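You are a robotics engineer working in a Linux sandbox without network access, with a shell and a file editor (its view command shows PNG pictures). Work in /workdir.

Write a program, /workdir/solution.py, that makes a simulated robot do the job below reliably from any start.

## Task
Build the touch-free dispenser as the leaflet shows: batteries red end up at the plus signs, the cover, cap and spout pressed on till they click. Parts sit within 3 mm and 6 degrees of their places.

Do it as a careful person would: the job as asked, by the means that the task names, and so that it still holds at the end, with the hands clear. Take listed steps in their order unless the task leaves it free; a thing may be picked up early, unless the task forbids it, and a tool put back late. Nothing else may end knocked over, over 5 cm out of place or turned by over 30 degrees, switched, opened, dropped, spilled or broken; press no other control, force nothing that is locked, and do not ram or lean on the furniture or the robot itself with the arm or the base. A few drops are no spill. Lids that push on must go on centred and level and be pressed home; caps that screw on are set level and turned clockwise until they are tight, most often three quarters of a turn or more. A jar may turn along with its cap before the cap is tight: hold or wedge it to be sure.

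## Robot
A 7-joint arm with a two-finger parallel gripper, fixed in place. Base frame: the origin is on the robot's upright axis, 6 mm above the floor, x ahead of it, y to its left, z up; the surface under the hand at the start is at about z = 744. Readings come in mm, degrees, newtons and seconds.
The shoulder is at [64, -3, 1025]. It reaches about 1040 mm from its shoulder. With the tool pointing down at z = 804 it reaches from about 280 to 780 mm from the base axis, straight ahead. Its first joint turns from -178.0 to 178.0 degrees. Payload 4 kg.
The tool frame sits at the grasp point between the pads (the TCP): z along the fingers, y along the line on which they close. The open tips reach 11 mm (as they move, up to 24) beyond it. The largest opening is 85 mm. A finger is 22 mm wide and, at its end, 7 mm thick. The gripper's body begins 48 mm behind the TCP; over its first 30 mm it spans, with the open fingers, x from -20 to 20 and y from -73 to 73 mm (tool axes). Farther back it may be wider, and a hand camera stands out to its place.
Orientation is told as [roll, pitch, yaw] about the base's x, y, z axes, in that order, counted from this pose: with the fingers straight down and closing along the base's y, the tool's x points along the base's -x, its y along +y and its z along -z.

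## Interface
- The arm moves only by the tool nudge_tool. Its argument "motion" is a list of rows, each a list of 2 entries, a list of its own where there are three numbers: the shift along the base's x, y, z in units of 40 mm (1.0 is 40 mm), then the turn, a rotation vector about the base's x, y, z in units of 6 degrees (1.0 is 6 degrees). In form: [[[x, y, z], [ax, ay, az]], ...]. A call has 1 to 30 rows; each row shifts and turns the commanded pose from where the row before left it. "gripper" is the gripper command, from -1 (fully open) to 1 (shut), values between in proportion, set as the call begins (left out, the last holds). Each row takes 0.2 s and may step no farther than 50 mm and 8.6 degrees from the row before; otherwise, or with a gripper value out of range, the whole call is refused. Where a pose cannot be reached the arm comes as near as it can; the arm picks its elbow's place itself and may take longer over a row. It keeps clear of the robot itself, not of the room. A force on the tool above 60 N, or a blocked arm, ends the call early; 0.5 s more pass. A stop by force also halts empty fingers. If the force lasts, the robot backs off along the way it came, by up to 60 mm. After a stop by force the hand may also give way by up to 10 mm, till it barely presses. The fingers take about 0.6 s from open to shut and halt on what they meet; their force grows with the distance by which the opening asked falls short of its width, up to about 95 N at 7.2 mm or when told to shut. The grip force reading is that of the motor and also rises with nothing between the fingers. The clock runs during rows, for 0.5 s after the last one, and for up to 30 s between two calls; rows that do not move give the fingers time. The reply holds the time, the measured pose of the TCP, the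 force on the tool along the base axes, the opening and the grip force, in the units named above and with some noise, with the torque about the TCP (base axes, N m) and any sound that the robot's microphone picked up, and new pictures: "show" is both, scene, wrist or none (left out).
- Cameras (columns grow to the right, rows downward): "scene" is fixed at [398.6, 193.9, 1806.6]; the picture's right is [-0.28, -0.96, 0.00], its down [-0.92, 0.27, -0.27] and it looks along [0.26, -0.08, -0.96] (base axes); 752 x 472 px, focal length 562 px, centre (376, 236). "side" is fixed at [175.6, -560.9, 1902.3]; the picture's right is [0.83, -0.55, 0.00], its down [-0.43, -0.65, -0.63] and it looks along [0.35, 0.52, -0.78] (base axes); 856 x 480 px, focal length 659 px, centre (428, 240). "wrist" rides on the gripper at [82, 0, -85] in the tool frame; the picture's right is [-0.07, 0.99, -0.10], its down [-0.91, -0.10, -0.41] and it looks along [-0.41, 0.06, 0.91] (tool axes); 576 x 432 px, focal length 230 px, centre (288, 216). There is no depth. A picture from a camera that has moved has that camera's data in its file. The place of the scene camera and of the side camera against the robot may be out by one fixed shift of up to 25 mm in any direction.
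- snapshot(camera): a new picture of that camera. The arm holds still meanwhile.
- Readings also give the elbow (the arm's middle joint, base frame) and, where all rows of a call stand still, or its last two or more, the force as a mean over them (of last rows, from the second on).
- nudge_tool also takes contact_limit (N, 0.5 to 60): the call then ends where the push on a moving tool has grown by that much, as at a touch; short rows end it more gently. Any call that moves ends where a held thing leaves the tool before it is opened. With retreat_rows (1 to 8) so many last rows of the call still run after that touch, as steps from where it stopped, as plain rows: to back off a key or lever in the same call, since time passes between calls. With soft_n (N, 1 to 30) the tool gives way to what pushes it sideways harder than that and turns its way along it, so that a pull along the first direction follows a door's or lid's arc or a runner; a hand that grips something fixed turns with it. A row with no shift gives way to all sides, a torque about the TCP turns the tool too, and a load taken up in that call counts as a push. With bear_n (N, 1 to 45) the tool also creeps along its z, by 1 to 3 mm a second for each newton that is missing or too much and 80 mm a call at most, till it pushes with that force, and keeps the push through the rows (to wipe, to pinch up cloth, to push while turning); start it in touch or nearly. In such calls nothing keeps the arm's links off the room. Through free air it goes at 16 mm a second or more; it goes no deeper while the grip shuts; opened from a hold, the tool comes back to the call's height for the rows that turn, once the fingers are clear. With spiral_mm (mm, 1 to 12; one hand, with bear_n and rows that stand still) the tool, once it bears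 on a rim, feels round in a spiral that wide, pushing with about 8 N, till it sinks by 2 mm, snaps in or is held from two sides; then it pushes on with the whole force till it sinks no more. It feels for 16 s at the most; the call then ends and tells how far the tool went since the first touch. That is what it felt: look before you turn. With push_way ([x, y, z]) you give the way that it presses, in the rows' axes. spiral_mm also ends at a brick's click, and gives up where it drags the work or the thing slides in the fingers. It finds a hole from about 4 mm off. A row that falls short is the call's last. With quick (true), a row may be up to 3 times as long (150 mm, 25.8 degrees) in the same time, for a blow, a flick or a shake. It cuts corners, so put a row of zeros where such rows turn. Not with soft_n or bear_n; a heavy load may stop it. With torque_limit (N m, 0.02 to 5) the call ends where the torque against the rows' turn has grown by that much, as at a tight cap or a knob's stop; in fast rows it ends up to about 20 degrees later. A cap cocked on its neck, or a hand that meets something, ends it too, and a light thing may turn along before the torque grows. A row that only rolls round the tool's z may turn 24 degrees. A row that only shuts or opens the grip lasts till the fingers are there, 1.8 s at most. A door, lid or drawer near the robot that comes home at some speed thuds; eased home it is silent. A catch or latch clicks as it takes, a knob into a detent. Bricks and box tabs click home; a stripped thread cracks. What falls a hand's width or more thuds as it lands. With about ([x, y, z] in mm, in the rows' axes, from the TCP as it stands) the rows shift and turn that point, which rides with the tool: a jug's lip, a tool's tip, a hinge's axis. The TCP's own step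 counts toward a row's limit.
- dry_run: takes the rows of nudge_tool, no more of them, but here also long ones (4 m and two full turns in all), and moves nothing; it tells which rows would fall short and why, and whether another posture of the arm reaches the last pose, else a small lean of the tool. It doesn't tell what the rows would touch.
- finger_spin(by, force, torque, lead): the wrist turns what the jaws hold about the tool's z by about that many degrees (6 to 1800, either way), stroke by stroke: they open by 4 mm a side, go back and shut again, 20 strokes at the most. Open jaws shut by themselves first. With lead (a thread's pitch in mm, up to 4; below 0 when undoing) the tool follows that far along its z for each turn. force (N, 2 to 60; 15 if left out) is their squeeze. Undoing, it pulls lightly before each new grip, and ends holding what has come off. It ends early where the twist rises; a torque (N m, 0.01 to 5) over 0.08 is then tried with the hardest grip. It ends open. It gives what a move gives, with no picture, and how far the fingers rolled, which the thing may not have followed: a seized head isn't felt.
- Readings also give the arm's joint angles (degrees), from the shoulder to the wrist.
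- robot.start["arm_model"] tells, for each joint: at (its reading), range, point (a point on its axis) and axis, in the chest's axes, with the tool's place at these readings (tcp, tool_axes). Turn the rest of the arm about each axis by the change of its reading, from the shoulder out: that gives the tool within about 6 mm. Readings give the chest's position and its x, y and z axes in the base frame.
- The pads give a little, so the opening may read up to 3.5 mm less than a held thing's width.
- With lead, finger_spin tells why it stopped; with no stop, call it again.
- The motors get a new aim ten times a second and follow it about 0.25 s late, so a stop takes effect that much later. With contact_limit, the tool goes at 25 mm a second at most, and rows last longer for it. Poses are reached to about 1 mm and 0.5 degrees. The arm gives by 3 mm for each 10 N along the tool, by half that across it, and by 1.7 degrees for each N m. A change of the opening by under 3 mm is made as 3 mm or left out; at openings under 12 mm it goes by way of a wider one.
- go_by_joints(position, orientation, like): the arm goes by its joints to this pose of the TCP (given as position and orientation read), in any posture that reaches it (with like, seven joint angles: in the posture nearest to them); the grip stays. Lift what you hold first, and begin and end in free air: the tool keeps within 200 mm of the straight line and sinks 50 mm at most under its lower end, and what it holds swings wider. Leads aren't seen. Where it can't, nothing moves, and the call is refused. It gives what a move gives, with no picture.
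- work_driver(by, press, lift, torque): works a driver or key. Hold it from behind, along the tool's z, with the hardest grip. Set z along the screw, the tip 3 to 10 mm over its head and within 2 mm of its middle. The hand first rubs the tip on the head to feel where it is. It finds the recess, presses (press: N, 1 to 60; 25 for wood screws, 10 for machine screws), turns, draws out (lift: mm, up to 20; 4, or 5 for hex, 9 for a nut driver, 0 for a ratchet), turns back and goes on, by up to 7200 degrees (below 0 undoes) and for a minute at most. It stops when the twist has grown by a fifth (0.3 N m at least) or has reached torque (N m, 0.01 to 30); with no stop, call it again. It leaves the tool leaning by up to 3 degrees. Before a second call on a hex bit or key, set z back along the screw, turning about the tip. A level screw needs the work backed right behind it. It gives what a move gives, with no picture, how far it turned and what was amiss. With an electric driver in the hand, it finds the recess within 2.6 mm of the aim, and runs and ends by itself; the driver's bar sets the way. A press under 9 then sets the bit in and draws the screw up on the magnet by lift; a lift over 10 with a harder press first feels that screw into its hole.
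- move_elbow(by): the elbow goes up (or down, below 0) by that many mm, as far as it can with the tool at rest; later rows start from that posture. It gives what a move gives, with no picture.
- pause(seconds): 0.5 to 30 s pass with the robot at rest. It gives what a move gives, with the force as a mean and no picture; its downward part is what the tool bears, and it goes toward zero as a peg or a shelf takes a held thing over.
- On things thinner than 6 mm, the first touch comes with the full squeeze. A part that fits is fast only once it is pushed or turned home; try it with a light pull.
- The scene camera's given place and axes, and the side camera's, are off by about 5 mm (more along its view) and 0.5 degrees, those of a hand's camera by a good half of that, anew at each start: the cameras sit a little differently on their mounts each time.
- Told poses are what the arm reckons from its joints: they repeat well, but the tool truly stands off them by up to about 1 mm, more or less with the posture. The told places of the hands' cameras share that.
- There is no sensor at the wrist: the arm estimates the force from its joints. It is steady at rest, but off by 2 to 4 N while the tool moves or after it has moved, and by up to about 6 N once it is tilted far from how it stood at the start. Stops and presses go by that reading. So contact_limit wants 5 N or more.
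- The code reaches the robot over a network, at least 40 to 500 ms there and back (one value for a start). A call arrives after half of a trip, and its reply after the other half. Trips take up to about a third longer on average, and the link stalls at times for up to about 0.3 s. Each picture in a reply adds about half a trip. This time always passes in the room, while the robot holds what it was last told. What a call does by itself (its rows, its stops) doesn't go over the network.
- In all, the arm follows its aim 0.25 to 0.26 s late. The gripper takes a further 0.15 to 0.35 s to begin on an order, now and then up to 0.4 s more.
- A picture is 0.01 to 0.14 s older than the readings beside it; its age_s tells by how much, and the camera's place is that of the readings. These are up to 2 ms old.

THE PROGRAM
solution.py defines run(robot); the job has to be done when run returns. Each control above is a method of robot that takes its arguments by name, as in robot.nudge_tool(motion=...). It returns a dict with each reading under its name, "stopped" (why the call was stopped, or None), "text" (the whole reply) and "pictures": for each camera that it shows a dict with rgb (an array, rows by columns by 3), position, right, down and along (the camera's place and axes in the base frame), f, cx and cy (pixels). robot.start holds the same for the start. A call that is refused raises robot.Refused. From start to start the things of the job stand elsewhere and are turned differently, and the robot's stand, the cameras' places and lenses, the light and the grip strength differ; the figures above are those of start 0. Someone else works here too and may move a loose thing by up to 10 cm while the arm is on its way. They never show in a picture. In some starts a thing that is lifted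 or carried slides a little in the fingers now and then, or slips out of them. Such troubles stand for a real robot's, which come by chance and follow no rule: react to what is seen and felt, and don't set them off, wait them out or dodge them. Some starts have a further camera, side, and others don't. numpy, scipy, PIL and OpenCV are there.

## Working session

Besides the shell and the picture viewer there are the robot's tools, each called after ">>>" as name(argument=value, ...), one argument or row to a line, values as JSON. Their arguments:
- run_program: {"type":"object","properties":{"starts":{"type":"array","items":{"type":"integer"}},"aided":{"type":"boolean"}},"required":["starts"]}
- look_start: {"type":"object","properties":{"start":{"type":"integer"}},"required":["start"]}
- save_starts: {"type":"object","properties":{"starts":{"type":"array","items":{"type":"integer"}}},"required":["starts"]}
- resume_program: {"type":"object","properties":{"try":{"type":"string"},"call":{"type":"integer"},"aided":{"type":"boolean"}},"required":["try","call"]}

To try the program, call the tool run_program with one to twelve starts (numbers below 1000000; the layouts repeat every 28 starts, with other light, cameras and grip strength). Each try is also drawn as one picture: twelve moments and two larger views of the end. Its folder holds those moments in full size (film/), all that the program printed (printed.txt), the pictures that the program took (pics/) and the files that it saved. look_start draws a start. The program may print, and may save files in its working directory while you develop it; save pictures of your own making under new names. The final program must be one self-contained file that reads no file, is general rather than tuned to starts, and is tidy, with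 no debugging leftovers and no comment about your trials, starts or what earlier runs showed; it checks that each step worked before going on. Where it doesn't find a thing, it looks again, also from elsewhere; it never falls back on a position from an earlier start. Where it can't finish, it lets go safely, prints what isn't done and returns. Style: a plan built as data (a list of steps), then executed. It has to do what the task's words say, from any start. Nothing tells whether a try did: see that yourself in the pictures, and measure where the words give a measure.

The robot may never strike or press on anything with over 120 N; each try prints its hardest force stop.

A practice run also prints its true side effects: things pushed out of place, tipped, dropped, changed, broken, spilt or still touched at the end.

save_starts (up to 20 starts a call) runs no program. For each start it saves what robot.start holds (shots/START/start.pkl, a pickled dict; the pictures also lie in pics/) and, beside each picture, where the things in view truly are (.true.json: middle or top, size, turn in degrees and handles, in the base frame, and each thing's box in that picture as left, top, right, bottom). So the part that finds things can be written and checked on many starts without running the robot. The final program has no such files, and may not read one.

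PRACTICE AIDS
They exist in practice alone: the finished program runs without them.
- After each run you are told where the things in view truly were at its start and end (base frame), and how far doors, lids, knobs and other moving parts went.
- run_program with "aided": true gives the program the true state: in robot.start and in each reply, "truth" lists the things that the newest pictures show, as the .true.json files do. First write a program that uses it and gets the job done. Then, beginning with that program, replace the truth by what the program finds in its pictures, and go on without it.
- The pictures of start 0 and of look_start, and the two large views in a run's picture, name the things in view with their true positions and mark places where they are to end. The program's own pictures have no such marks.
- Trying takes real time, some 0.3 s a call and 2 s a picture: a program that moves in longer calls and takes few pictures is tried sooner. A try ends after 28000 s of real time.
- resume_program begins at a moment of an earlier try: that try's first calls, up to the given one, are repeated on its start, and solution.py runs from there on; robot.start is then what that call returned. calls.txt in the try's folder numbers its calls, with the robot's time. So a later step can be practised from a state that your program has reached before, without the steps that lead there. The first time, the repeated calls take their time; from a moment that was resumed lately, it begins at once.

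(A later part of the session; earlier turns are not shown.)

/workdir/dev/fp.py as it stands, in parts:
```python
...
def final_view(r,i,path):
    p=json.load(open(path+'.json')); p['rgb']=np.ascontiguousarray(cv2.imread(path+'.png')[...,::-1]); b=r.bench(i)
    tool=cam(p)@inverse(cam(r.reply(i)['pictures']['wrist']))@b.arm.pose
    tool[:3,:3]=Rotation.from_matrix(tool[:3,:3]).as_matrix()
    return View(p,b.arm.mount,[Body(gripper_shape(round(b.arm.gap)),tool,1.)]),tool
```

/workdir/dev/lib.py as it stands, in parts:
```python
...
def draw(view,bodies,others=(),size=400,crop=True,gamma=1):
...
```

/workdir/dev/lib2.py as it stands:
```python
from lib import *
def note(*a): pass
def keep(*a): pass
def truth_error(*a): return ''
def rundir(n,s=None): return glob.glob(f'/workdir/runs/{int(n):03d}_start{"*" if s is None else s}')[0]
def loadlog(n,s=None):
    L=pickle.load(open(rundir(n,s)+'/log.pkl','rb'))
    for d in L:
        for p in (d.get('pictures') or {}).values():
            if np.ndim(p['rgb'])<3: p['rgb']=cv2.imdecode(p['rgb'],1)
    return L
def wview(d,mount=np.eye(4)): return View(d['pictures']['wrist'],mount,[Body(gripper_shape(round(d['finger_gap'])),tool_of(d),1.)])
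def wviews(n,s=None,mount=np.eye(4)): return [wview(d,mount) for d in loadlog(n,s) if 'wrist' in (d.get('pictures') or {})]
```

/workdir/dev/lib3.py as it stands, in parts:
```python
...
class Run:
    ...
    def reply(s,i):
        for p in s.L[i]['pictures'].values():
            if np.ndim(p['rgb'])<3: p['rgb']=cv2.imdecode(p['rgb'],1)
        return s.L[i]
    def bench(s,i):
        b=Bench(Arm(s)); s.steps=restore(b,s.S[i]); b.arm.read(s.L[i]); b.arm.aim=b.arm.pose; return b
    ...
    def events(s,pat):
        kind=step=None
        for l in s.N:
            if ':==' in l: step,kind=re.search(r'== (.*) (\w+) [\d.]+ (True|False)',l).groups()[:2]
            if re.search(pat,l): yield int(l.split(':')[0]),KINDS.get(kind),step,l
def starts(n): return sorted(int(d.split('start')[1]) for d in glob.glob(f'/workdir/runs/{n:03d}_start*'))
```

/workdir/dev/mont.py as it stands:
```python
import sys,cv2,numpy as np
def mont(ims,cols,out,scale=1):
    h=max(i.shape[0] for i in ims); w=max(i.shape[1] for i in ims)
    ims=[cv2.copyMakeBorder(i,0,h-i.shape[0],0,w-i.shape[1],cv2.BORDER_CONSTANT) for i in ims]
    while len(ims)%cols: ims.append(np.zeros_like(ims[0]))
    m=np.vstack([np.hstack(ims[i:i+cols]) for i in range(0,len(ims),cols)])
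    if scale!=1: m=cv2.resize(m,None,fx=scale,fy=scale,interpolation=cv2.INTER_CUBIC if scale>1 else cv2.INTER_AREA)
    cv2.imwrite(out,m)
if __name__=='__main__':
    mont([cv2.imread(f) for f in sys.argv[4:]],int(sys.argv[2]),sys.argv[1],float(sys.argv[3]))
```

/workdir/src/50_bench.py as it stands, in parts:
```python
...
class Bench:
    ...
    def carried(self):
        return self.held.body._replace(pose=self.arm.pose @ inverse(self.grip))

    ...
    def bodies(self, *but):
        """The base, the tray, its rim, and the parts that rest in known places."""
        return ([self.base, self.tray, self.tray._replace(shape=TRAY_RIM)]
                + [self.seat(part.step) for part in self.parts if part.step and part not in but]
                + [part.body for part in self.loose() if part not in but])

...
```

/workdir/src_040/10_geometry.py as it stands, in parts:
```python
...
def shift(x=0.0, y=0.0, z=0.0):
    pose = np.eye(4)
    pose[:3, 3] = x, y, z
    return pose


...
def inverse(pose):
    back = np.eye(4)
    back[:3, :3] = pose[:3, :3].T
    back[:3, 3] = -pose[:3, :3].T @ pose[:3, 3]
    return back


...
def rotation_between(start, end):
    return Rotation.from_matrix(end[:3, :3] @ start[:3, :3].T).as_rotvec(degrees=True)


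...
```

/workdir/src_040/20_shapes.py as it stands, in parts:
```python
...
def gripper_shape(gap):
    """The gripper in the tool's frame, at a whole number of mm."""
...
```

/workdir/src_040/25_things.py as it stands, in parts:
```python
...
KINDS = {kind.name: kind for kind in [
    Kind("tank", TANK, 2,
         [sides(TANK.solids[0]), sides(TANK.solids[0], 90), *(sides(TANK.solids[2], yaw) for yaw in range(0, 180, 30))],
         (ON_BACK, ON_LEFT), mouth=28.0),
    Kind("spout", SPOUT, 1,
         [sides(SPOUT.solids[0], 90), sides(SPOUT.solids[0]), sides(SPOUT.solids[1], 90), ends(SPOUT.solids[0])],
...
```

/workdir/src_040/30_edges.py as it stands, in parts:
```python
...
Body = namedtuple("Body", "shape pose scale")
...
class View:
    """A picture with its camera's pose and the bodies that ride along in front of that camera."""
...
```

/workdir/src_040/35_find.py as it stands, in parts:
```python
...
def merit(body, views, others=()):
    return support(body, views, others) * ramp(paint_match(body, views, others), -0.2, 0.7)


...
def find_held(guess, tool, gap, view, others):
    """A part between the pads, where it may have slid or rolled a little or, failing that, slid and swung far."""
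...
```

```bash
cd /workdir && cat dev/lib3.py dev/fp.py dev/h4.py; cat dev/ed.py; ls dev; ls runs | tail -30
```

```text
import lib
from lib2 import *
_h=open('/workdir/dev/hooks.py').read(); exec(_h[_h.index('def restore'):_h.index('class _Spy')])
lib.note=lambda *a:None; lib.keep=lambda *a:None; lib.truth_error=lambda *a:''; lib.true_floor=lambda:0
import re,functools
class Run:
    def __init__(s,n,st):
        s.dir=rundir(n,st); s.L=pickle.load(open(s.dir+'/log.pkl','rb')); s.S=pickle.load(open(s.dir+'/states.pkl','rb')); s.N=open(s.dir+'/notes.txt').read().split('\n'); s.start=s.reply(0)
    def reply(s,i):
        for p in s.L[i]['pictures'].values():
            if np.ndim(p['rgb'])<3: p['rgb']=cv2.imdecode(p['rgb'],1)
        return s.L[i]
    def bench(s,i):
        b=Bench(Arm(s)); s.steps=restore(b,s.S[i]); b.arm.read(s.L[i]); b.arm.aim=b.arm.pose; return b
    def view(s,i): return wview(s.reply(i),s.S[i]['mount'])
    def truth(s,i,kind,body):
        T=[t for t in s.L[i].get('truth',[]) if {'pump cartridge':'pump'}.get(t['name'],t['name'].split()[-1])==kind.name and 'bottle' not in t['name']]
        return min(T,key=lambda t:norm(t['centre']-middle_of(body)),default=None)
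    def events(s,pat):
        kind=step=None
        for l in s.N:
            if ':==' in l: step,kind=re.search(r'== (.*) (\w+) [\d.]+ (True|False)',l).groups()[:2]
            if re.search(pat,l): yield int(l.split(':')[0]),KINDS.get(kind),step,l
def starts(n): return sorted(int(d.split('start')[1]) for d in glob.glob(f'/workdir/runs/{n:03d}_start*'))
from lib3 import *
import json
def cam(p):
    c=shift(*p['position']); c[:3,:3]=np.c_[p['right'],p['down'],p['along']]; return c
def final_view(r,i,path):
    p=json.load(open(path+'.json')); p['rgb']=np.ascontiguousarray(cv2.imread(path+'.png')[...,::-1]); b=r.bench(i)
    tool=cam(p)@inverse(cam(r.reply(i)['pictures']['wrist']))@b.arm.pose
    tool[:3,:3]=Rotation.from_matrix(tool[:3,:3]).as_matrix()
    return View(p,b.arm.mount,[Body(gripper_shape(round(b.arm.gap)),tool,1.)]),tool
from lib3 import *
ims=[]
for a in sys.argv[2:]:
    s,i=map(int,a.split(':')); r=Run(int(sys.argv[1]),s); K=pickle.load(open(r.dir+'/kept.pkl','rb'))
    b=r.bench(i); v=r.view(i); g=b.carried(); new=g._replace(pose=[k[2] for k in K if k[0]==i][0])
    g2=fit_pose(g,[v],(0.2, 0.3, 0.5, 0.3, 0.3, 0.5),(),(2.5,1.5))
    print(a,merit(g,[v]),merit(g2,[v]),merit(new,[v]),(inverse(b.arm.pose)@(new.pose-g.pose))[:3,3], r.L[i]['pictures']['wrist'].get('age_s'))
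    ims+=[draw(v,[g2],size=330,crop=10,gamma=.75),draw(v,[new],size=330,crop=10,gamma=.75)]
mont(ims,4,'v/kv.png')
import glob
def sub(p,a,b,c=1):
    p=glob.glob(f'/workdir/src/{p}*')[0] if '/' not in p else p
    s=open(p).read(); assert a in s,(p,a); open(p,'w').write(s.replace(a,b,c))
def between(p,a,b,new):
    p=glob.glob(f'/workdir/src/{p}*')[0] if '/' not in p else p
    s=open(p).read(); i=s.index(a); j=len(s) if b is None else s.index(b,i); open(p,'w').write(s[:i]+new+s[j:])
a1.py
a10.py
a11.py
a12.py
a13.py
a2.py
a3.py
a4.py
a5.py
a6.py
a7.py
a8.py
a9.py
b1.py
b2.py
b3.py
b5.py
base.py
c1.py
c10.py
c11.py
c12.py
c13.py
c2.py
c3.py
c4.py
c5.py
c6.py
c7.py
c8.py
c9.py
cal0.py
cal1.py
cr.py
d1.py
d2.py
d3.py
d4.py
d5.py
d6.py
dr.py
e1.py
ed.py
f1.py
f2.py
f3.py
f3b.py
f4.py
fp.py
h1.py
h2.py
h3.py
h4.py
he.py
hooks.py
hu.py
hu2.py
kv.py
lib.py
lib2.py
lib3.py
m1.py
m10.py
m2.py
m3.py
m4.py
m5.py
m6.py
m7.py
m8.py
m9.py
mkstates.py
mont.py
pl.py
pol.py
resume.py
rp.py
rs.py
se.py
sm.py
sol023.py
sp.py
st.py
survey.py
sy.py
t1.py
t2.py
t_cap.py
t_cap2.py
t_cap3.py
t_cap4.py
t_drop.py
t_flip.py
t_on.py
t_pop.py
t_rim.py
t_seat.py
tl.py
util.py
037_start136
037_start140
038_start135
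039_start135
040_start147
040_start148
040_start149
040_start150
040_start151
040_start152
040_start153
040_start154
040_start155
040_start156
040_start157
040_start158
041_start159
041_start160
041_start161
041_start162
041_start163
041_start164
041_start165
041_start166
041_start167
041_start168
041_start169
041_start170
042_start161
042_start162
```

```bash
cd /workdir && export OMP_NUM_THREADS=1 PYTHONPATH=$PYTHONPATH:dev && cat runs/041_start162/printed.txt && ls runs/041_start162/pics | grep png | tail -30 | tr '\n' ' ' && cat dev/lib.py | head -30 && cat dev/lib2.py | head -50 && grep -c "" runs/040_start150/notes.txt && for n in 031 032 035 040; do cat runs/${n}_start*/notes.txt | grep -c " held"; grep -H "SLID" runs/${n}_start*/notes.txt | cut -c1-150; done
```

```text
spout: the spout has shifted in the fingers
spout: the spout does not go in
spout: the spout does not go in
spout: the spout cannot be put down
spout: the spout cannot be put down
spout: the spout cannot be put down
spout: the spout cannot be put down
spout: the spout cannot be put down
spout: the spout cannot be put down
spout: the spout cannot be put down
spout: the spout cannot be put down
spout: the spout cannot be put down
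letting go: the spout cannot be put down
letting go: the spout cannot be put down
letting go: the spout cannot be put down
Not done: spout
182_wrist.png 205_wrist.png 227_wrist.png 231_wrist.png 235_wrist.png 242_wrist.png 244_wrist.png 254_wrist.png 258_wrist.png 261_wrist.png 266_wrist.png 268_wrist.png 278_wrist.png 281_wrist.png 284_wrist.png 290_wrist.png 292_wrist.png 297_wrist.png 302_wrist.png 305_wrist.png 312_wrist.png 314_wrist.png 335_wrist.png 339_wrist.png 342_wrist.png 349_wrist.png 351_wrist.png 354_wrist.png 360_wrist.png 362_wrist.png import glob,sys,os,pickle,json,time
sys.path.insert(0,'/workdir/dev')
for _f in sorted(glob.glob('/workdir/src/*.py')): exec(compile(open(_f).read(),_f,'exec'))
from mont import mont
np.set_printoptions(precision=2,suppress=True,linewidth=170)
def tool_of(d):
    T=shift(*d['position']); T[:3,:3]=Rotation.from_euler('xyz',d['orientation'],degrees=True).as_matrix(); return T@DOWN
def rundir(n): return glob.glob(f'/workdir/runs/{int(n):03d}_*')[0]
def loadlog(n): return pickle.load(open(rundir(n)+'/log.pkl','rb'))
def wviews(n,mount=np.eye(4)):
    out=[]
    for d in loadlog(n):
        if 'position' in d: last=d
        if 'wrist' in (d.get('pictures') or {}): out.append(View(d['pictures']['wrist'],mount,tool_of(last),last['finger_gap']))
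    return out
def draw(view,bodies,others=(),size=400,crop=True,gamma=1):
    tr=[view.trace(b,others) for b in bodies]; px=np.vstack([t.pixels for t in tr]+[np.zeros((0,2))])
    H,W=view.rgb.shape[:2]
    if crop and len(px): c=(px.max(0)+px.min(0))/2; h=(px.max(0)-px.min(0)).max()/2+(8 if crop is True else crop); k=size/2/h; o=c-h; sz=(size,size)
    else: k=size/H; o=np.zeros(2); sz=(int(W*k),size)
    im=cv2.warpAffine((255*(view.rgb[...,::-1]/255.)**gamma).astype(np.uint8),np.array([[k,0,-k*o[0]],[0,k,-k*o[1]]]),sz,flags=cv2.INTER_CUBIC)
    for t in tr:
        off,cl=view.edge_offsets(t,1.5)
        for p,a,b in zip(t.pixels,off,cl): cv2.circle(im,tuple(int(x*16) for x in (p-o)*k),14,(0,255,0) if abs(a)<.9 and b>.5 else (255,0,255),-1,cv2.LINE_AA,4)
    return im
def fit_shape(f,g,b,vs,sp,O=(),reaches=(3,2,2,1.5,1.5),gs=None):
    from scipy.spatial import cKDTree
    g=np.array(g,float)+.013; g0=g.copy(); gs=np.array([1 if abs(v)>3.5 else .15 for v in g]) if gs is None else np.array(gs)
    for reach in reaches:
        b=b._replace(shape=f(*g)); E=b.shape.edges[:,:3]; tree=cKDTree(E); D=[]
from lib import *
def note(*a): pass
def keep(*a): pass
def truth_error(*a): return ''
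def rundir(n,s=None): return glob.glob(f'/workdir/runs/{int(n):03d}_start{"*" if s is None else s}')[0]
def loadlog(n,s=None):
    L=pickle.load(open(rundir(n,s)+'/log.pkl','rb'))
    for d in L:
        for p in (d.get('pictures') or {}).values():
            if np.ndim(p['rgb'])<3: p['rgb']=cv2.imdecode(p['rgb'],1)
    return L
def wview(d,mount=np.eye(4)): return View(d['pictures']['wrist'],mount,[Body(gripper_shape(round(d['finger_gap'])),tool_of(d),1.)])
def wviews(n,s=None,mount=np.eye(4)): return [wview(d,mount) for d in loadlog(n,s) if 'wrist' in (d.get('pictures') or {})]
259
146
runs/031_start116/notes.txt:209: SLID 0.81 [-0.12 -0.12 -2.08] [0.07 -0.45 0.08]  54.00
runs/031_start116/notes.txt:267: SLID 0.83 [0.05 -0.14 -1.55] [0.11 -0.05 8.56]  40.90
runs/031_start117/notes.txt:313: SLID 0.72 [-0.13 0.04 -1.94] [-0.07 -0.20 -0.56]  21.20
runs/031_start120/notes.txt:193: SLID 0.69 [0.44 0.62 -1.52] [0.00 -0.08 -0.69]  52.80
runs/031_start121/notes.txt:89: SLID 0.75 [0.03 0.02 -1.86] [0.05 -0.01 -0.00]  14.00
runs/031_start121/notes.txt:109: SLID 0.59 [-0.06 0.01 -13.92] [-0.03 0.00 0.01]  23.50
runs/031_start123/notes.txt:94: SLID 0.76 [0.22 0.18 2.60] [0.04 -0.22 0.00]  12.90
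269
runs/032_start118/notes.txt:212: SLID 0.65 [-0.54 0.09 -1.44] [0.42 0.50 -0.13]  58.10
runs/032_start118/notes.txt:260: SLID 0.79 [0.17 -0.04 2.89] [0.02 0.09 0.02]  43.70
runs/032_start125/notes.txt:317: SLID 0.51 [0.04 0.04 -4.42] [0.08 0.07 0.71]  21.10
runs/032_start126/notes.txt:118: SLID 0.75 [-0.26 0.10 -1.55] [0.04 -0.05 -0.33]  24.40
runs/032_start129/notes.txt:95: SLID 0.53 [0.66 2.08 0.04] [0.06 -0.03 0.01]  13.60
runs/032_start131/notes.txt:252: SLID 0.67 [0.14 0.05 -2.60] [0.12 -0.26 0.42]  46.40
runs/032_start131/notes.txt:295: SLID 0.83 [0.10 -0.37 5.49] [0.24 -0.26 0.03]  38.40
272
runs/035_start135/notes.txt:54: SLID 0.73 [-0.71 -1.42 -0.12] [0.23 0.04 -0.02]  14.10
runs/035_start135/notes.txt:378: SLID 0.55 [0.20 0.36 -3.56] [-0.08 -0.00 0.88]  22.40
runs/035_start137/notes.txt:146: SLID 0.60 [0.06 -0.22 -1.50] [-0.20 -0.08 -0.08]  30.80
runs/035_start139/notes.txt:129: SLID 0.60 [0.11 0.02 1.55] [-0.04 -0.01 0.06]  23.80
runs/035_start139/notes.txt:257: SLID 0.66 [0.11 0.25 -2.24] [0.50 0.10 0.05]  51.10
runs/035_start139/notes.txt:317: SLID 0.79 [-0.01 0.27 1.78] [0.13 0.00 4.30]  42.90
runs/035_start140/notes.txt:152: SLID 0.73 [0.53 -1.37 -0.66] [0.19 0.13 -0.01]  33.20
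runs/035_start140/notes.txt:154: SLID 0.77 [-0.56 0.50 -1.91] [0.49 0.20 -0.04]  33.20
runs/035_start143/notes.txt:145: SLID 0.75 [1.00 1.35 0.04] [0.02 0.21 0.02]  13.30
runs/035_start145/notes.txt:169: SLID 0.77 [-0.05 0.12 -2.39] [0.15 0.09 0.02]  30.80
runs/035_start146/notes.txt:75: SLID 0.70 [0.07 -0.12 -3.33] [-0.16 -0.03 0.09]  58.00
runs/035_start146/notes.txt:145: SLID 0.88 [0.17 0.26 -1.99] [0.26 0.03 0.00]  14.40
266
runs/040_start148/notes.txt:184: SLID 0.63 [0.33 -0.05 -4.59] [0.05 -0.15 0.07]  33.70
runs/040_start148/notes.txt:246: SLID 0.69 [0.56 0.03 -5.00] [0.02 0.05 -0.14]  52.90
runs/040_start148/notes.txt:268: SLID 0.26 [4.85 14.86 2.86] [-0.00 0.00 0.01]  59.20
runs/040_start148/notes.txt:368: SLID 0.71 [0.52 1.44 -0.08] [-0.14 0.03 0.63]  23.30
runs/040_start149/notes.txt:113: SLID 0.81 [-0.27 -0.00 -2.27] [-0.16 -0.03 0.16]  23.70
runs/040_start150/notes.txt:184: SLID 0.68 [0.41 -0.02 -5.31] [-0.02 -0.31 0.02]  33.60
runs/040_start151/notes.txt:327: SLID 0.69 [-3.00 -2.49 -0.14] [-0.11 0.06 -0.17]  20.40
runs/040_start152/notes.txt:146: SLID 0.63 [-0.48 0.32 -2.14] [-0.02 0.41 -0.01]  34.00
runs/040_start152/notes.txt:210: SLID 0.77 [-0.18 0.07 -2.78] [0.20 0.41 0.22]  59.60
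runs/040_start153/notes.txt:304: SLID 0.80 [0.01 0.04 -1.81] [-0.26 0.08 -0.84]  21.30
runs/040_start154/notes.txt:125: SLID 0.59 [-0.12 -1.85 -0.50] [0.05 0.00 0.33]  24.30
runs/040_start154/notes.txt:159: SLID 0.63 [-0.38 -0.16 -3.05] [0.13 0.29 -0.10]  33.30
runs/040_start154/notes.txt:222: SLID 0.65 [0.34 -0.15 -5.19] [0.39 -0.07 -0.05]  52.00
runs/040_start158/notes.txt:31: SLID 0.72 [0.07 0.03 -2.41] [0.00 0.01 -0.00]  13.30
runs/040_start158/notes.txt:123: SLID 0.57 [-0.31 -0.01 -5.45] [0.04 0.04 -0.18]  22.30
runs/040_start158/notes.txt:149: SLID 0.72 [0.33 0.26 -8.27] [0.35 -0.23 0.09]  31.30
runs/040_start158/notes.txt:278: SLID 0.87 [0.14 -0.20 4.77] [0.38 0.09 0.00]  40.30
```

```bash
cd /workdir && export OMP_NUM_THREADS=1 PYTHONPATH=$PYTHONPATH:dev && sed -n 1,114p src/25_things.py && cat > dev/g1.py <<'E'
from fp import *
r=Run(42,162); b=r.bench(291)
ims=[]
for n in (349,351,354,360,362):
    v,tool=final_view(r,292,f'/workdir/runs/041_start162/pics/{n}_wrist')
    guess=b.held.body._replace(pose=tool@inverse(b.grip))
    f,body=find_held(guess,tool,b.arm.gap,v,b.bodies())
    print(n,f,merit(body,[v],b.bodies()),(inverse(tool)@(body.pose-guess.pose))[:3,3],rotation_between(guess.pose,body.pose),tool[:3,3],tool[:3,2])
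    ims+=[draw(v,[guess],size=330,crop=25,gamma=.6),draw(v,[body],size=330,crop=25,gamma=.6)]
mont(ims,4,'v/kv.png')
E
python3 dev/g1.py
```

```text
# ---------------------------------------------------------------- the things

# Nominal sizes; the whole kit is larger or smaller by one factor, which is measured.
# The base's y runs from its drip tray to its batteries.
ROUGH_FLOOR = 748.0
DECK, PLINTH, TRAY_FLOOR, PEG, SAG = 58.0, 14.4, 4.0, 13.0, 5.5
WELLS, WELL_Y, SIGN_Y = (-27.0, -9.0, 9.0, 27.0), 53.1, 39.1
TANK_Y, PUMP_Y, GRILLE_Y, SLOTS = 5.1, -44.9, -103.9, (-18.0, -9.0, 0.0, 9.0, 18.0)

BASE = Shape(
    [Solid(90.3, 140.3, 11, PLINTH, DECK), Solid(91.5, 210.7, 11.6, 0, PLINTH, y=-34.4, paint="dark")],
    [ring(15, DECK, x, WELL_Y) for x in WELLS] + [mark(13.1, 8.9, 0, DECK, x, SIGN_Y) for x in WELLS]
    + [mark(57.2, 51.1, 0, DECK, y=TANK_Y), mark(33.1, 29.1, 0, DECK, y=PUMP_Y),
       mark(57.3, 53.2, 0, PLINTH, y=GRILLE_Y)])
TRAY = Shape([Solid(230, 250, 12, 0, TRAY_FLOOR), Solid(132, 30, 4.5, TRAY_FLOOR, 26, x=-29, y=-85)],
             [mark(230.3, 250.4, 12, 11.5), np.vstack([ring(14.8, 26, x, -85) for x in (-80, -46, -12, 22)])])
TRAY_RIM = Shape([Solid(230, 4, 0, 0, 12, y=y) for y in (-123, 123)]
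                 + [Solid(4, 250, 0, 0, 12, x=x) for x in (-113, 113)])
BATTERY = Shape([rod(13.8, 0, 0.2), rod(13.8, 0.2, 37.1, paint="green"), rod(13.8, 37.1, 49.2, paint="red"),
                 rod(5.3, 49.2, 50.7)])
COVER = Shape([Solid(79.8, 22.9, 4.3, 0, 14.4, top=2.4, paint="dark")], [mark(75.4, 18, 2, 0)])
PUMP = Shape([Solid(31.7, 27.8, 2.6, 0, 59.9, top=2.3, foot=2.3, paint="orange"),
              Solid(5.6, 4.6, 0.3, 0, 58.6, y=-15.6), rod(10, 59.9, 73.1, top=0.8)])
GRILLE = Shape([Solid(56, 52, 4.5, 0, 16.7)], [mark(4.5, 36.3, 0, 16.7, x) for x in SLOTS])
TANK = Shape([Solid(56, 50, 7.5, 0, 83), Solid(56, 49.8, 7, 83, 85.5, top=0.8, paint="blue"), rod(36.3, 85.5, 99.1)],
             [ring(30.2, 99.1)])
STRAINER = Shape([rod(28.6, 0, 30, foot=3.5), rod(35.4, 30, 31.5), rod(28.8, 31.5, 39.8, paint="pale")],
                 [ring(23.4, 39.8)])
CAP = Shape([rod(42.3, 0, 27, top=1.0, paint="blue")], [ring(37.6, 0)])
SPOUT = Shape([rod(22, 0, 70, top=1.5), Solid(17.8, 63.8, 3, 57.7, 69.3, y=-35.9, top=3, foot=3)], [ring(11, 0)])

# A hold is a place that the pads may squeeze: its frame, in which they close along y, and its half sizes.
Hold = namedtuple("Hold", "frame half")


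def sides(solid, yaw=0):
    half = solid.half[[1, 0, 2] if yaw == 90 else [0, 1, 2]]
    return Hold(upright(*solid.centre, yaw), half - (solid.radius, 0, 0))


def ends(solid):
    return Hold(shift(*solid.centre) @ turn(x=90), solid.half[[0, 2, 1]] - solid.radius * np.array([0.3, 0, 0.3]))


# A kind of part looks alike in so many turns about its z. Its stances are the attitudes in which it stands
# on the tray, its falls those in which it may lie; it is turned over by way of the first fall.
# Fingertips that press it must span its mouth.
UPRIGHT, UPSIDE_DOWN = np.eye(4), turn(x=180)
ON_BACK, ON_LEFT, ON_RIGHT = turn(x=-90), turn(y=-90), turn(y=90)
ROUND = 24


@dataclass(frozen=True, eq=False)
class Kind:
    name: str
    shape: Shape
    turns: int
    holds: list
    falls: tuple
    stances: tuple = (UPRIGHT,)
    mouth: float = 0.0

    def sweep(self, attitude):
        """Through how many degrees of yaw it looks different, in an attitude."""
        if abs(attitude[2, 2]) < 0.9:
            return 360
        return 0 if self.turns == ROUND else 360 // self.turns

    def rest_nearest(self, pose):
        """Of the attitudes in which it can rest, the one that is tilted least from a pose."""
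        ups = np.array([(pose @ turn(z=360 * number / self.turns))[2, :3] for number in range(self.turns)])
        return max(self.stances + self.falls, key=lambda attitude: (ups @ attitude[2, :3]).max())


KINDS = {kind.name: kind for kind in [
    Kind("tank", TANK, 2,
         [sides(TANK.solids[0]), sides(TANK.solids[0], 90), *(sides(TANK.solids[2], yaw) for yaw in range(0, 180, 30))],
         (ON_BACK, ON_LEFT), mouth=28.0),
    Kind("spout", SPOUT, 1,
         [sides(SPOUT.solids[0], 90), sides(SPOUT.solids[0]), sides(SPOUT.solids[1], 90), ends(SPOUT.solids[0])],
         (ON_LEFT, ON_RIGHT, turn(x=45.5), UPSIDE_DOWN)),
    Kind("pump", PUMP, 1,
         [sides(PUMP.solids[0], 90), sides(Solid(5.6, 31.8, 2.8, 0, 58.6, y=-2)), ends(rod(10, 0, 73.1))],
         (ON_BACK, ON_LEFT, ON_RIGHT, turn(x=90) @ turn(z=20), turn(x=90) @ turn(z=-20))),
    Kind("cap", CAP, ROUND, [sides(CAP.solids[0]), ends(CAP.solids[0])], (ON_BACK, UPSIDE_DOWN)),
    Kind("strainer", STRAINER, ROUND, [sides(STRAINER.solids[2]), sides(STRAINER.solids[0]), ends(rod(22, 0, 39.8))],
         (turn(x=-84), UPSIDE_DOWN), mouth=21.0),
    Kind("grille", GRILLE, 2, [sides(GRILLE.solids[0]), sides(GRILLE.solids[0], 90), ends(GRILLE.solids[0])],
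         (ON_BACK, ON_LEFT, UPSIDE_DOWN)),
    Kind("cover", COVER, 2, [sides(COVER.solids[0]), sides(COVER.solids[0], 90), ends(COVER.solids[0])],
         (ON_LEFT, ON_BACK, UPSIDE_DOWN)),
    Kind("battery", BATTERY, ROUND, [sides(rod(13.9, 0.5, 49)), ends(rod(13.8, 0, 50.7))],
         (ON_BACK,), (UPRIGHT, UPSIDE_DOWN))]}

# A step takes a part to its seat, a pose in the base's frame. Over the last `stroke` mm the part is
# guided by its host, the shape that it goes into or onto; the last `tight` mm take a firm push.
Step = namedtuple("Step", "name kind seat host stroke tight clicks", defaults=(0, False))


def plan_for(plus_signs):
    """The leaflet's steps, given which battery wells bear a plus sign."""
    red_down = about(BATTERY.middle, UPSIDE_DOWN)
    return [
        *(Step(f"battery {number}", KINDS["battery"], shift(x, WELL_Y, 18) @ (UPRIGHT if plus else red_down), BASE, 40)
          for number, (x, plus) in enumerate(zip(WELLS, plus_signs), 1)),
        Step("cover", KINDS["cover"], shift(0, WELL_Y, DECK), BASE, 11, tight=5, clicks=True),
        Step("pump", KINDS["pump"], shift(0, PUMP_Y, 22), BASE, 36, tight=29.5),
        Step("grille", KINDS["grille"], shift(0, GRILLE_Y, 7), BASE, 7.5),
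        Step("tank", KINDS["tank"], shift(0, TANK_Y, 34), BASE, 24),
        Step("strainer", KINDS["strainer"], shift(0, TANK_Y, 102.8), TANK, 30),
        Step("cap", KINDS["cap"], shift(0, TANK_Y, 119.5), TANK, 16, tight=2, clicks=True),
        Step("spout", KINDS["spout"], shift(0, PUMP_Y, 82), PUMP, 13, tight=2, clicks=True)]
349 0.5418198991884776 0.7118198991884777 [-14.33  -0.64  19.78] [ 0.11 -0.06 -1.66] [661.75 -41.98 944.17] [-0.03  0.1  -0.99]
351 0.5172868492623669 0.6822868492623669 [-2.03 -0.38 19.69] [ 0.1  -0.09 -1.44] [657.22 -30.11 964.01] [-0.03  0.1  -0.99]
354 0.5115898452220256 0.6165898452220255 [-0.19 -0.13  2.54] [ 0.05  0.06 -0.31] [657.48 -29.23 938.85] [-0.04  0.09 -0.99]
360 0.5566698406545844 0.7266698406545844 [-8.24 -1.15 22.14] [-0.1   0.2  -1.35] [656.72 -26.53 957.27] [-0.04  0.1  -0.99]
362 0.5312183634596246 0.7012183634596246 [-7.71 -0.81 21.96] [-0.    0.03 -1.53] [657.87 -28.27 949.51] [-0.03  0.1  -0.99]
```

View /workdir/v/kv.png

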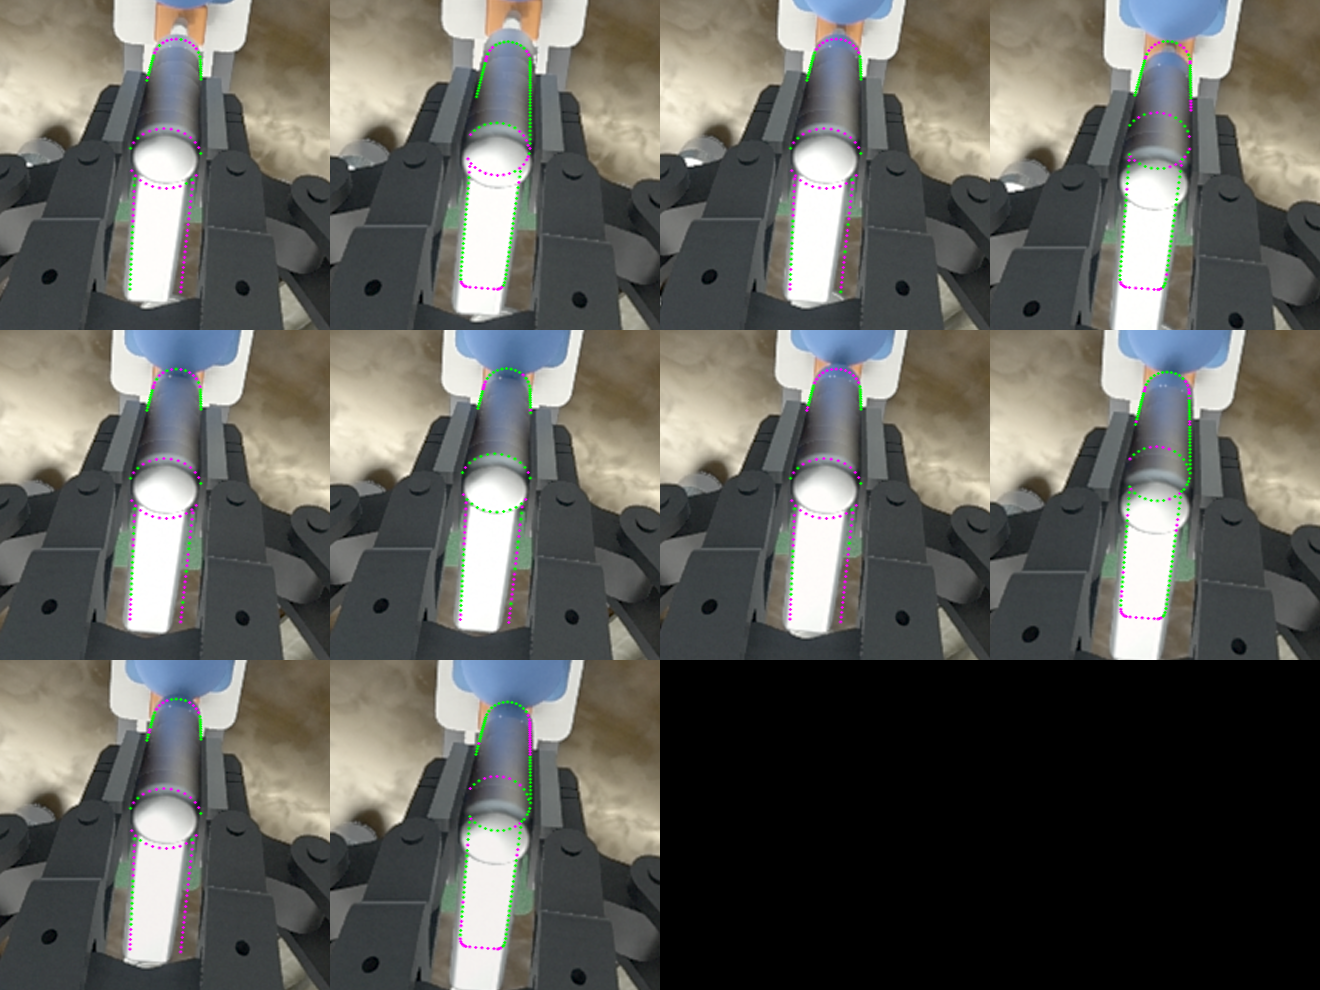

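```bash
cd /workdir && sed -n 95,199p src/10_geometry.py; cat src/20_shapes.py
```

```text
        centre = np.maximum([width / 2 - radius, depth / 2 - radius], 1e-3) * signs
        corners.append(centre + max(radius, 1e-2) * np.c_[np.cos(angles), np.sin(angles)])
    return np.vstack(corners)


def edge_samples(starts, ends, one_face, other_face):
    """Rows of point, direction, the two faces' normals and length along the given edges."""
    lengths = norm(ends - starts)
    counts = np.ceil(lengths / 2.5 - 0.04).astype(int)
    edge = np.repeat(np.arange(len(counts)), counts)
    along = np.concatenate([(np.arange(count) + 0.5) / max(count, 1) for count in counts])
    points = starts[edge] + along[:, None] * (ends - starts)[edge]
    return np.c_[points, unit(ends - starts)[edge], one_face[edge], other_face[edge],
                 lengths[edge] / counts[edge]]


def mark(width, depth, radius, z, x=0.0, y=0.0):
    """The edge samples of an opening or a label in a top face or, at no height, in the underside."""
    ring = outline(width, depth, radius) + (x, y)
    ring = np.c_[ring, np.full(len(ring), z)]
    face = np.tile([0.0, 0.0, 1.0 if z else -1.0], (len(ring), 1))
    return edge_samples(ring, np.roll(ring, -1, 0), face, 0 * face)


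class Solid:
    """A box with rounded corners, or a cylinder, whose two rims may be rounded too."""

    def __init__(self, width, depth, radius, low, high, x=0.0, y=0.0, top=0.0, foot=0.0, paint=None):
        arc = np.radians([0, 30, 60, 90])
        rings = [(foot - foot * np.sin(a), low + foot - foot * np.cos(a)) for a in (arc if foot else [0])]
        rings += [(top - top * np.cos(a), high - top + top * np.sin(a)) for a in (arc if top else [0])]
        here = np.array([np.insert(outline(width - 2 * inset, depth - 2 * inset, radius - inset) + (x, y), 2, z, 1)
                         for inset, z in rings])
        onward = np.roll(here, -1, 1)
        sides = unit(np.cross(unit(onward - here)[1:] + unit(onward - here)[:-1], here[1:] - here[:-1]))
        up = np.tile([0.0, 0.0, 1.0], (1, here.shape[1], 1))
        faces = np.concatenate([-up, sides, up])
        edges = [(here, onward, faces[:-1], faces[1:]), (here[:-1], here[1:], sides, np.roll(sides, 1, 1))]
        if 0 < top < 2.5:
            edges.append((here[-3:-1].mean(0), onward[-3:-1].mean(0), sides[-4], 0 * up))
        self.edges = np.vstack([edge_samples(*(part.reshape(-1, 3) for part in kind)) for kind in edges])
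        self.normals = np.unique(faces.reshape(-1, 3).round(3), axis=0)
        self.offsets = (here.reshape(-1, 3) @ self.normals.T).max(0)
        self.centre = np.array([x, y, (low + high) / 2])
        self.half = np.array([width, depth, high - low]) / 2
        self.radius, self.paint, self.corners = radius, paint, here.reshape(-1, 3)
        rim = mark(width, depth, radius, 0)[::2]
        walls = [rim[:, :3] + self.half * (0, 0, level) for level in np.linspace(-0.8, 0.8, 7)]
        ends = [rim[:, :3] * size + self.half * (0, 0, side) for side in (1, -1) for size in (0.35, 0.7)]
        self.skin = self.centre + np.vstack(walls + ends)
        self.skin_normals = np.vstack([np.cross(rim[:, 3:6], (0, 0, 1))] * len(walls)
                                      + [np.sign(end * (0, 0, 1)) for end in ends])

    def distance(self, points):
        """How far the points lie outside; negative inside."""
        over = np.abs(points - self.centre) - self.half
        flat = over[..., :2] + self.radius
        side = norm(np.maximum(flat, 0)) + np.minimum(flat.max(-1), 0) - self.radius
        both = np.stack([side, over[..., 2]], -1)
        return norm(np.maximum(both, 0)) + np.minimum(both.max(-1), 0)

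    def hides(self, points, eye, margin):
        """Which of the points it hides from the eye, when grown by the margin."""
        rays = eye - points
        near = norm(np.cross(unit(rays), self.centre - eye)) < norm(self.half) + abs(margin)
        room = self.offsets + margin - points[near] @ self.normals.T
        rate = rays[near] @ self.normals.T + 1e-9
        enter = np.where(rate < 0, room / rate, 0).max(1, initial=0)
        leave = np.where(rate > 0, room / rate, 1).min(1, initial=1)
        near[near] = enter < leave
        return near


def rod(diameter, low, high, **more):
    return Solid(diameter, diameter, diameter / 2, low, high, **more)


def ring(diameter, z, x=0.0, y=0.0):
    return mark(diameter, diameter, diameter / 2, z, x, y)


class Shape:
    """A thing made of solids, with marks on their faces."""

    def __init__(self, solids, marks=()):
        self.solids = solids
        features = [solid.edges for solid in solids] + list(marks)
        self.edges = np.vstack([np.insert(edges, 13, number, 1) for number, edges in enumerate(features)])
        self.corners = np.vstack([solid.corners for solid in solids])
        self.middle, self.height = (self.corners.min(0) + self.corners.max(0)) / 2, self.corners[:, 2].max()

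    def distance(self, points):
        return np.min([solid.distance(points) for solid in self.solids], 0)

    def hides(self, points, eye, margin):
        return np.any([solid.hides(points, eye, margin) for solid in self.solids], 0)

    def edges_seen_from(self, eye):
        """The samples of its silhouette, sharp edges and marks that an eye sees."""
        rays = eye - self.edges[:, :3]
        one, other = self.edges[:, 6:9], self.edges[:, 9:12]
        sees_one, sees_other = (rays * one).sum(1) > 0, (rays * other).sum(1) > 0
        sharp = (one * other).sum(1) < 0.5
        edges = self.edges[(sees_one != sees_other) | (sharp & sees_one)]
        return edges[~self.hides(edges[:, :3] + 0.3 * unit(edges[:, 6:9] + edges[:, 9:12]), eye, 0.0)]


# ------------------------------------------------------------------ the hand

FULLY_OPEN = 85.0
DOWN = turn(y=180)


def tip_reach(gap):
    """How far the fingertips stand beyond the TCP; they swing forward as they shut."""
    return np.sqrt(57.5 ** 2 - (gap / 2 - 5.5) ** 2) - 33.1


@functools.cache
def gripper_shape(gap):
    """The gripper in the tool's frame, at a whole number of mm."""
    tip, half = tip_reach(gap), gap / 2
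    swing = turn(x=41.2 - np.degrees(np.arcsin((half - 4.9) / 57.1)))
    outer_link = np.linspace((half + 25.2, tip - 51), moved(swing, (0, 31.5, -4.1))[1:] + (30.6, -83), 5)
    inner_link = np.linspace((half + 7.6, tip - 46), (12.7, -77), 6)
    finger = [(22, half, half + 7, tip - 38, tip), (16, half + 7, half + 13, tip - 44, tip - 10),
              (27, half + 8, half + 28, tip - 58, tip - 44.5)]
    finger += [(27, y - 14, y + 7, z - 8, z + 4) for y, z in outer_link]
    finger += [(37, y - 6.5, y + 6.5, z - 8, z + 6.5) for y, z in inner_link]
    palm = Solid(40, 80, 15, -105, -48, top=14)
    return Shape([Solid(width, outer - inner, 0.5, low, high, y=side * (inner + outer) / 2)
                  for width, inner, outer, low, high in finger for side in (1, -1)] + [palm])


WRIST = Shape([rod(78, -150, -103), rod(92, -300, -150), Solid(36, 32, 2, -122, -90, x=88),
               Solid(28, 32, 2, -126, -86, x=-45), Solid(50, 100, 10, -175, -145, x=55)])
```

```bash
cd /workdir && export OMP_NUM_THREADS=1 PYTHONPATH=$PYTHONPATH:dev && cat > dev/g2.py <<'E'
# collect held looks
from fp import *
D=[]
for n in (31,32,35,40):
    for s in starts(n):
        try: r=Run(n,s); K=pickle.load(open(r.dir+'/kept.pkl','rb'))
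        except Exception as e: print(n,s,e); continue
        for i,kind,step,l in r.events(' held| SLID'):
            try:
                b=r.bench(i)
                if not b.held: continue
                g=b.carried(); new=[k[2] for k in K if k[0]==i][0]
                p=dict(r.reply(i)['pictures']['wrist']); p['rgb']=cv2.imencode('.png',p['rgb'])[1]
                names={id(v):k for k,v in vars(lib).items() if isinstance(v,Shape)}
                D.append(dict(n=n,s=s,i=i,kind=b.held.kind.name,guess=g.pose,new=new,scale=g.scale,tool=b.arm.pose,gap=b.arm.gap,pic=p,mount=b.arm.mount,others=[(names[id(o.shape)],o.pose,o.scale) for o in b.bodies()],found=float(l.split()[2])))
            except Exception as e: print(n,s,i,repr(e))
r=Run(42,162); b=r.bench(291)
for n in (349,351,354,360,362):
    path=f'/workdir/runs/041_start162/pics/{n}_wrist'
    v,tool=final_view(r,292,path); p=json.load(open(path+'.json')); p['rgb']=cv2.imencode('.png',v.rgb)[1]
    g=tool@inverse(b.grip)
    D.append(dict(n=41,s=162,i=n,kind='spout',guess=g,new=shift(z=-2.3)@g,scale=b.scale,tool=tool,gap=b.arm.gap,pic=p,mount=b.arm.mount,others=[(names[id(o.shape)],o.pose,o.scale) for o in b.bodies()],found=0))
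pickle.dump(D,open('v/held.pkl','wb')); print(len(D))
import collections; print(collections.Counter(d['kind'] for d in D))
E
time python3 dev/g2.py 2>&1 | tail -20
```

```text
31 114 286 IndexError('list index out of range')
31 116 37 IndexError('list index out of range')
31 116 297 IndexError('list index out of range')
31 117 320 IndexError('list index out of range')
31 118 205 IndexError('list index out of range')
32 125 326 IndexError('list index out of range')
32 127 86 IndexError('list index out of range')
32 130 162 IndexError('list index out of range')
32 131 259 IndexError('list index out of range')
35 139 294 IndexError('list index out of range')
35 143 383 IndexError('list index out of range')
40 148 381 IndexError('list index out of range')
40 151 334 IndexError('list index out of range')
40 154 228 IndexError('list index out of range')
40 155 368 IndexError('list index out of range')
986
Counter({'battery': 355, 'grille': 113, 'spout': 92, 'pump': 90, 'tank': 89, 'cover': 84, 'cap': 82, 'strainer': 81})
real	0m20.460s
user	0m15.471s
sys	0m2.553s
```

```bash
cd /workdir && export OMP_NUM_THREADS=1 PYTHONPATH=$PYTHONPATH:dev && cat > dev/g0.py <<'E'
from fp import *
D=pickle.load(open('/workdir/v/held.pkl','rb'))
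def case(d):
    p=dict(d['pic']); p['rgb']=cv2.imdecode(p['rgb'],1)
    v=View(p,d['mount'],[Body(gripper_shape(round(d['gap'])),d['tool'],1.)])
    sh=KINDS[d['kind']].shape
    return v,Body(sh,d['guess'],d['scale']),Body(sh,d['new'],d['scale']),[Body(getattr(lib,n),p,s) for n,p,s in d['others']]
E
cat > dev/g3.py <<'E'
from g0 import *
ims=[];seen=set()
for d in D:
    if d['kind']!='spout' or (d['n'],d['s']) in seen: continue
    seen.add((d['n'],d['s']))
    v,g,new,O=case(d)
    im=draw(v,[new],O,size=260,crop=12,gamma=.7); cv2.putText(im,f"{d['s']} {d['found']:.2f}",(3,14),0,.5,(0,255,255),1); ims.append(im)
print(len(ims)); mont(ims[::2][:24],6,'v/kv.png')
print(np.sort([d['found'] for d in D if d['kind']=='spout']))
for k in KINDS: print(k,np.percentile([d['found'] for d in D if d['kind']==k],[0,3,10,50,90]))
E
python3 dev/g3.py
```

```text
47
[0.   0.   0.   0.   0.   0.47 0.51 0.55 0.62 0.62 0.64 0.65 0.65 0.66 0.67 0.67 0.69 0.69 0.7  0.71 0.71 0.71 0.72 0.72 0.72 0.72 0.72 0.73 0.73 0.74 0.74 0.74 0.74
 0.74 0.74 0.74 0.75 0.75 0.75 0.76 0.76 0.76 0.77 0.77 0.77 0.77 0.77 0.78 0.78 0.78 0.79 0.79 0.79 0.79 0.8  0.8  0.8  0.8  0.8  0.8  0.8  0.8  0.81 0.81 0.81 0.82
 0.82 0.83 0.83 0.83 0.83 0.83 0.84 0.84 0.84 0.84 0.85 0.85 0.85 0.86 0.86 0.86 0.86 0.86 0.86 0.87 0.88 0.88 0.88 0.88 0.89 0.91]
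tank [0.24 0.6  0.66 0.78 0.86]
spout [0.   0.   0.62 0.77 0.86]
pump [0.6  0.63 0.69 0.79 0.88]
cap [0.69 0.72 0.76 0.89 0.97]
strainer [0.75 0.76 0.78 0.87 0.91]
grille [0.26 0.69 0.77 0.93 0.98]
cover [0.54 0.57 0.59 0.83 0.94]
battery [0.53 0.64 0.71 0.83 0.94]
```

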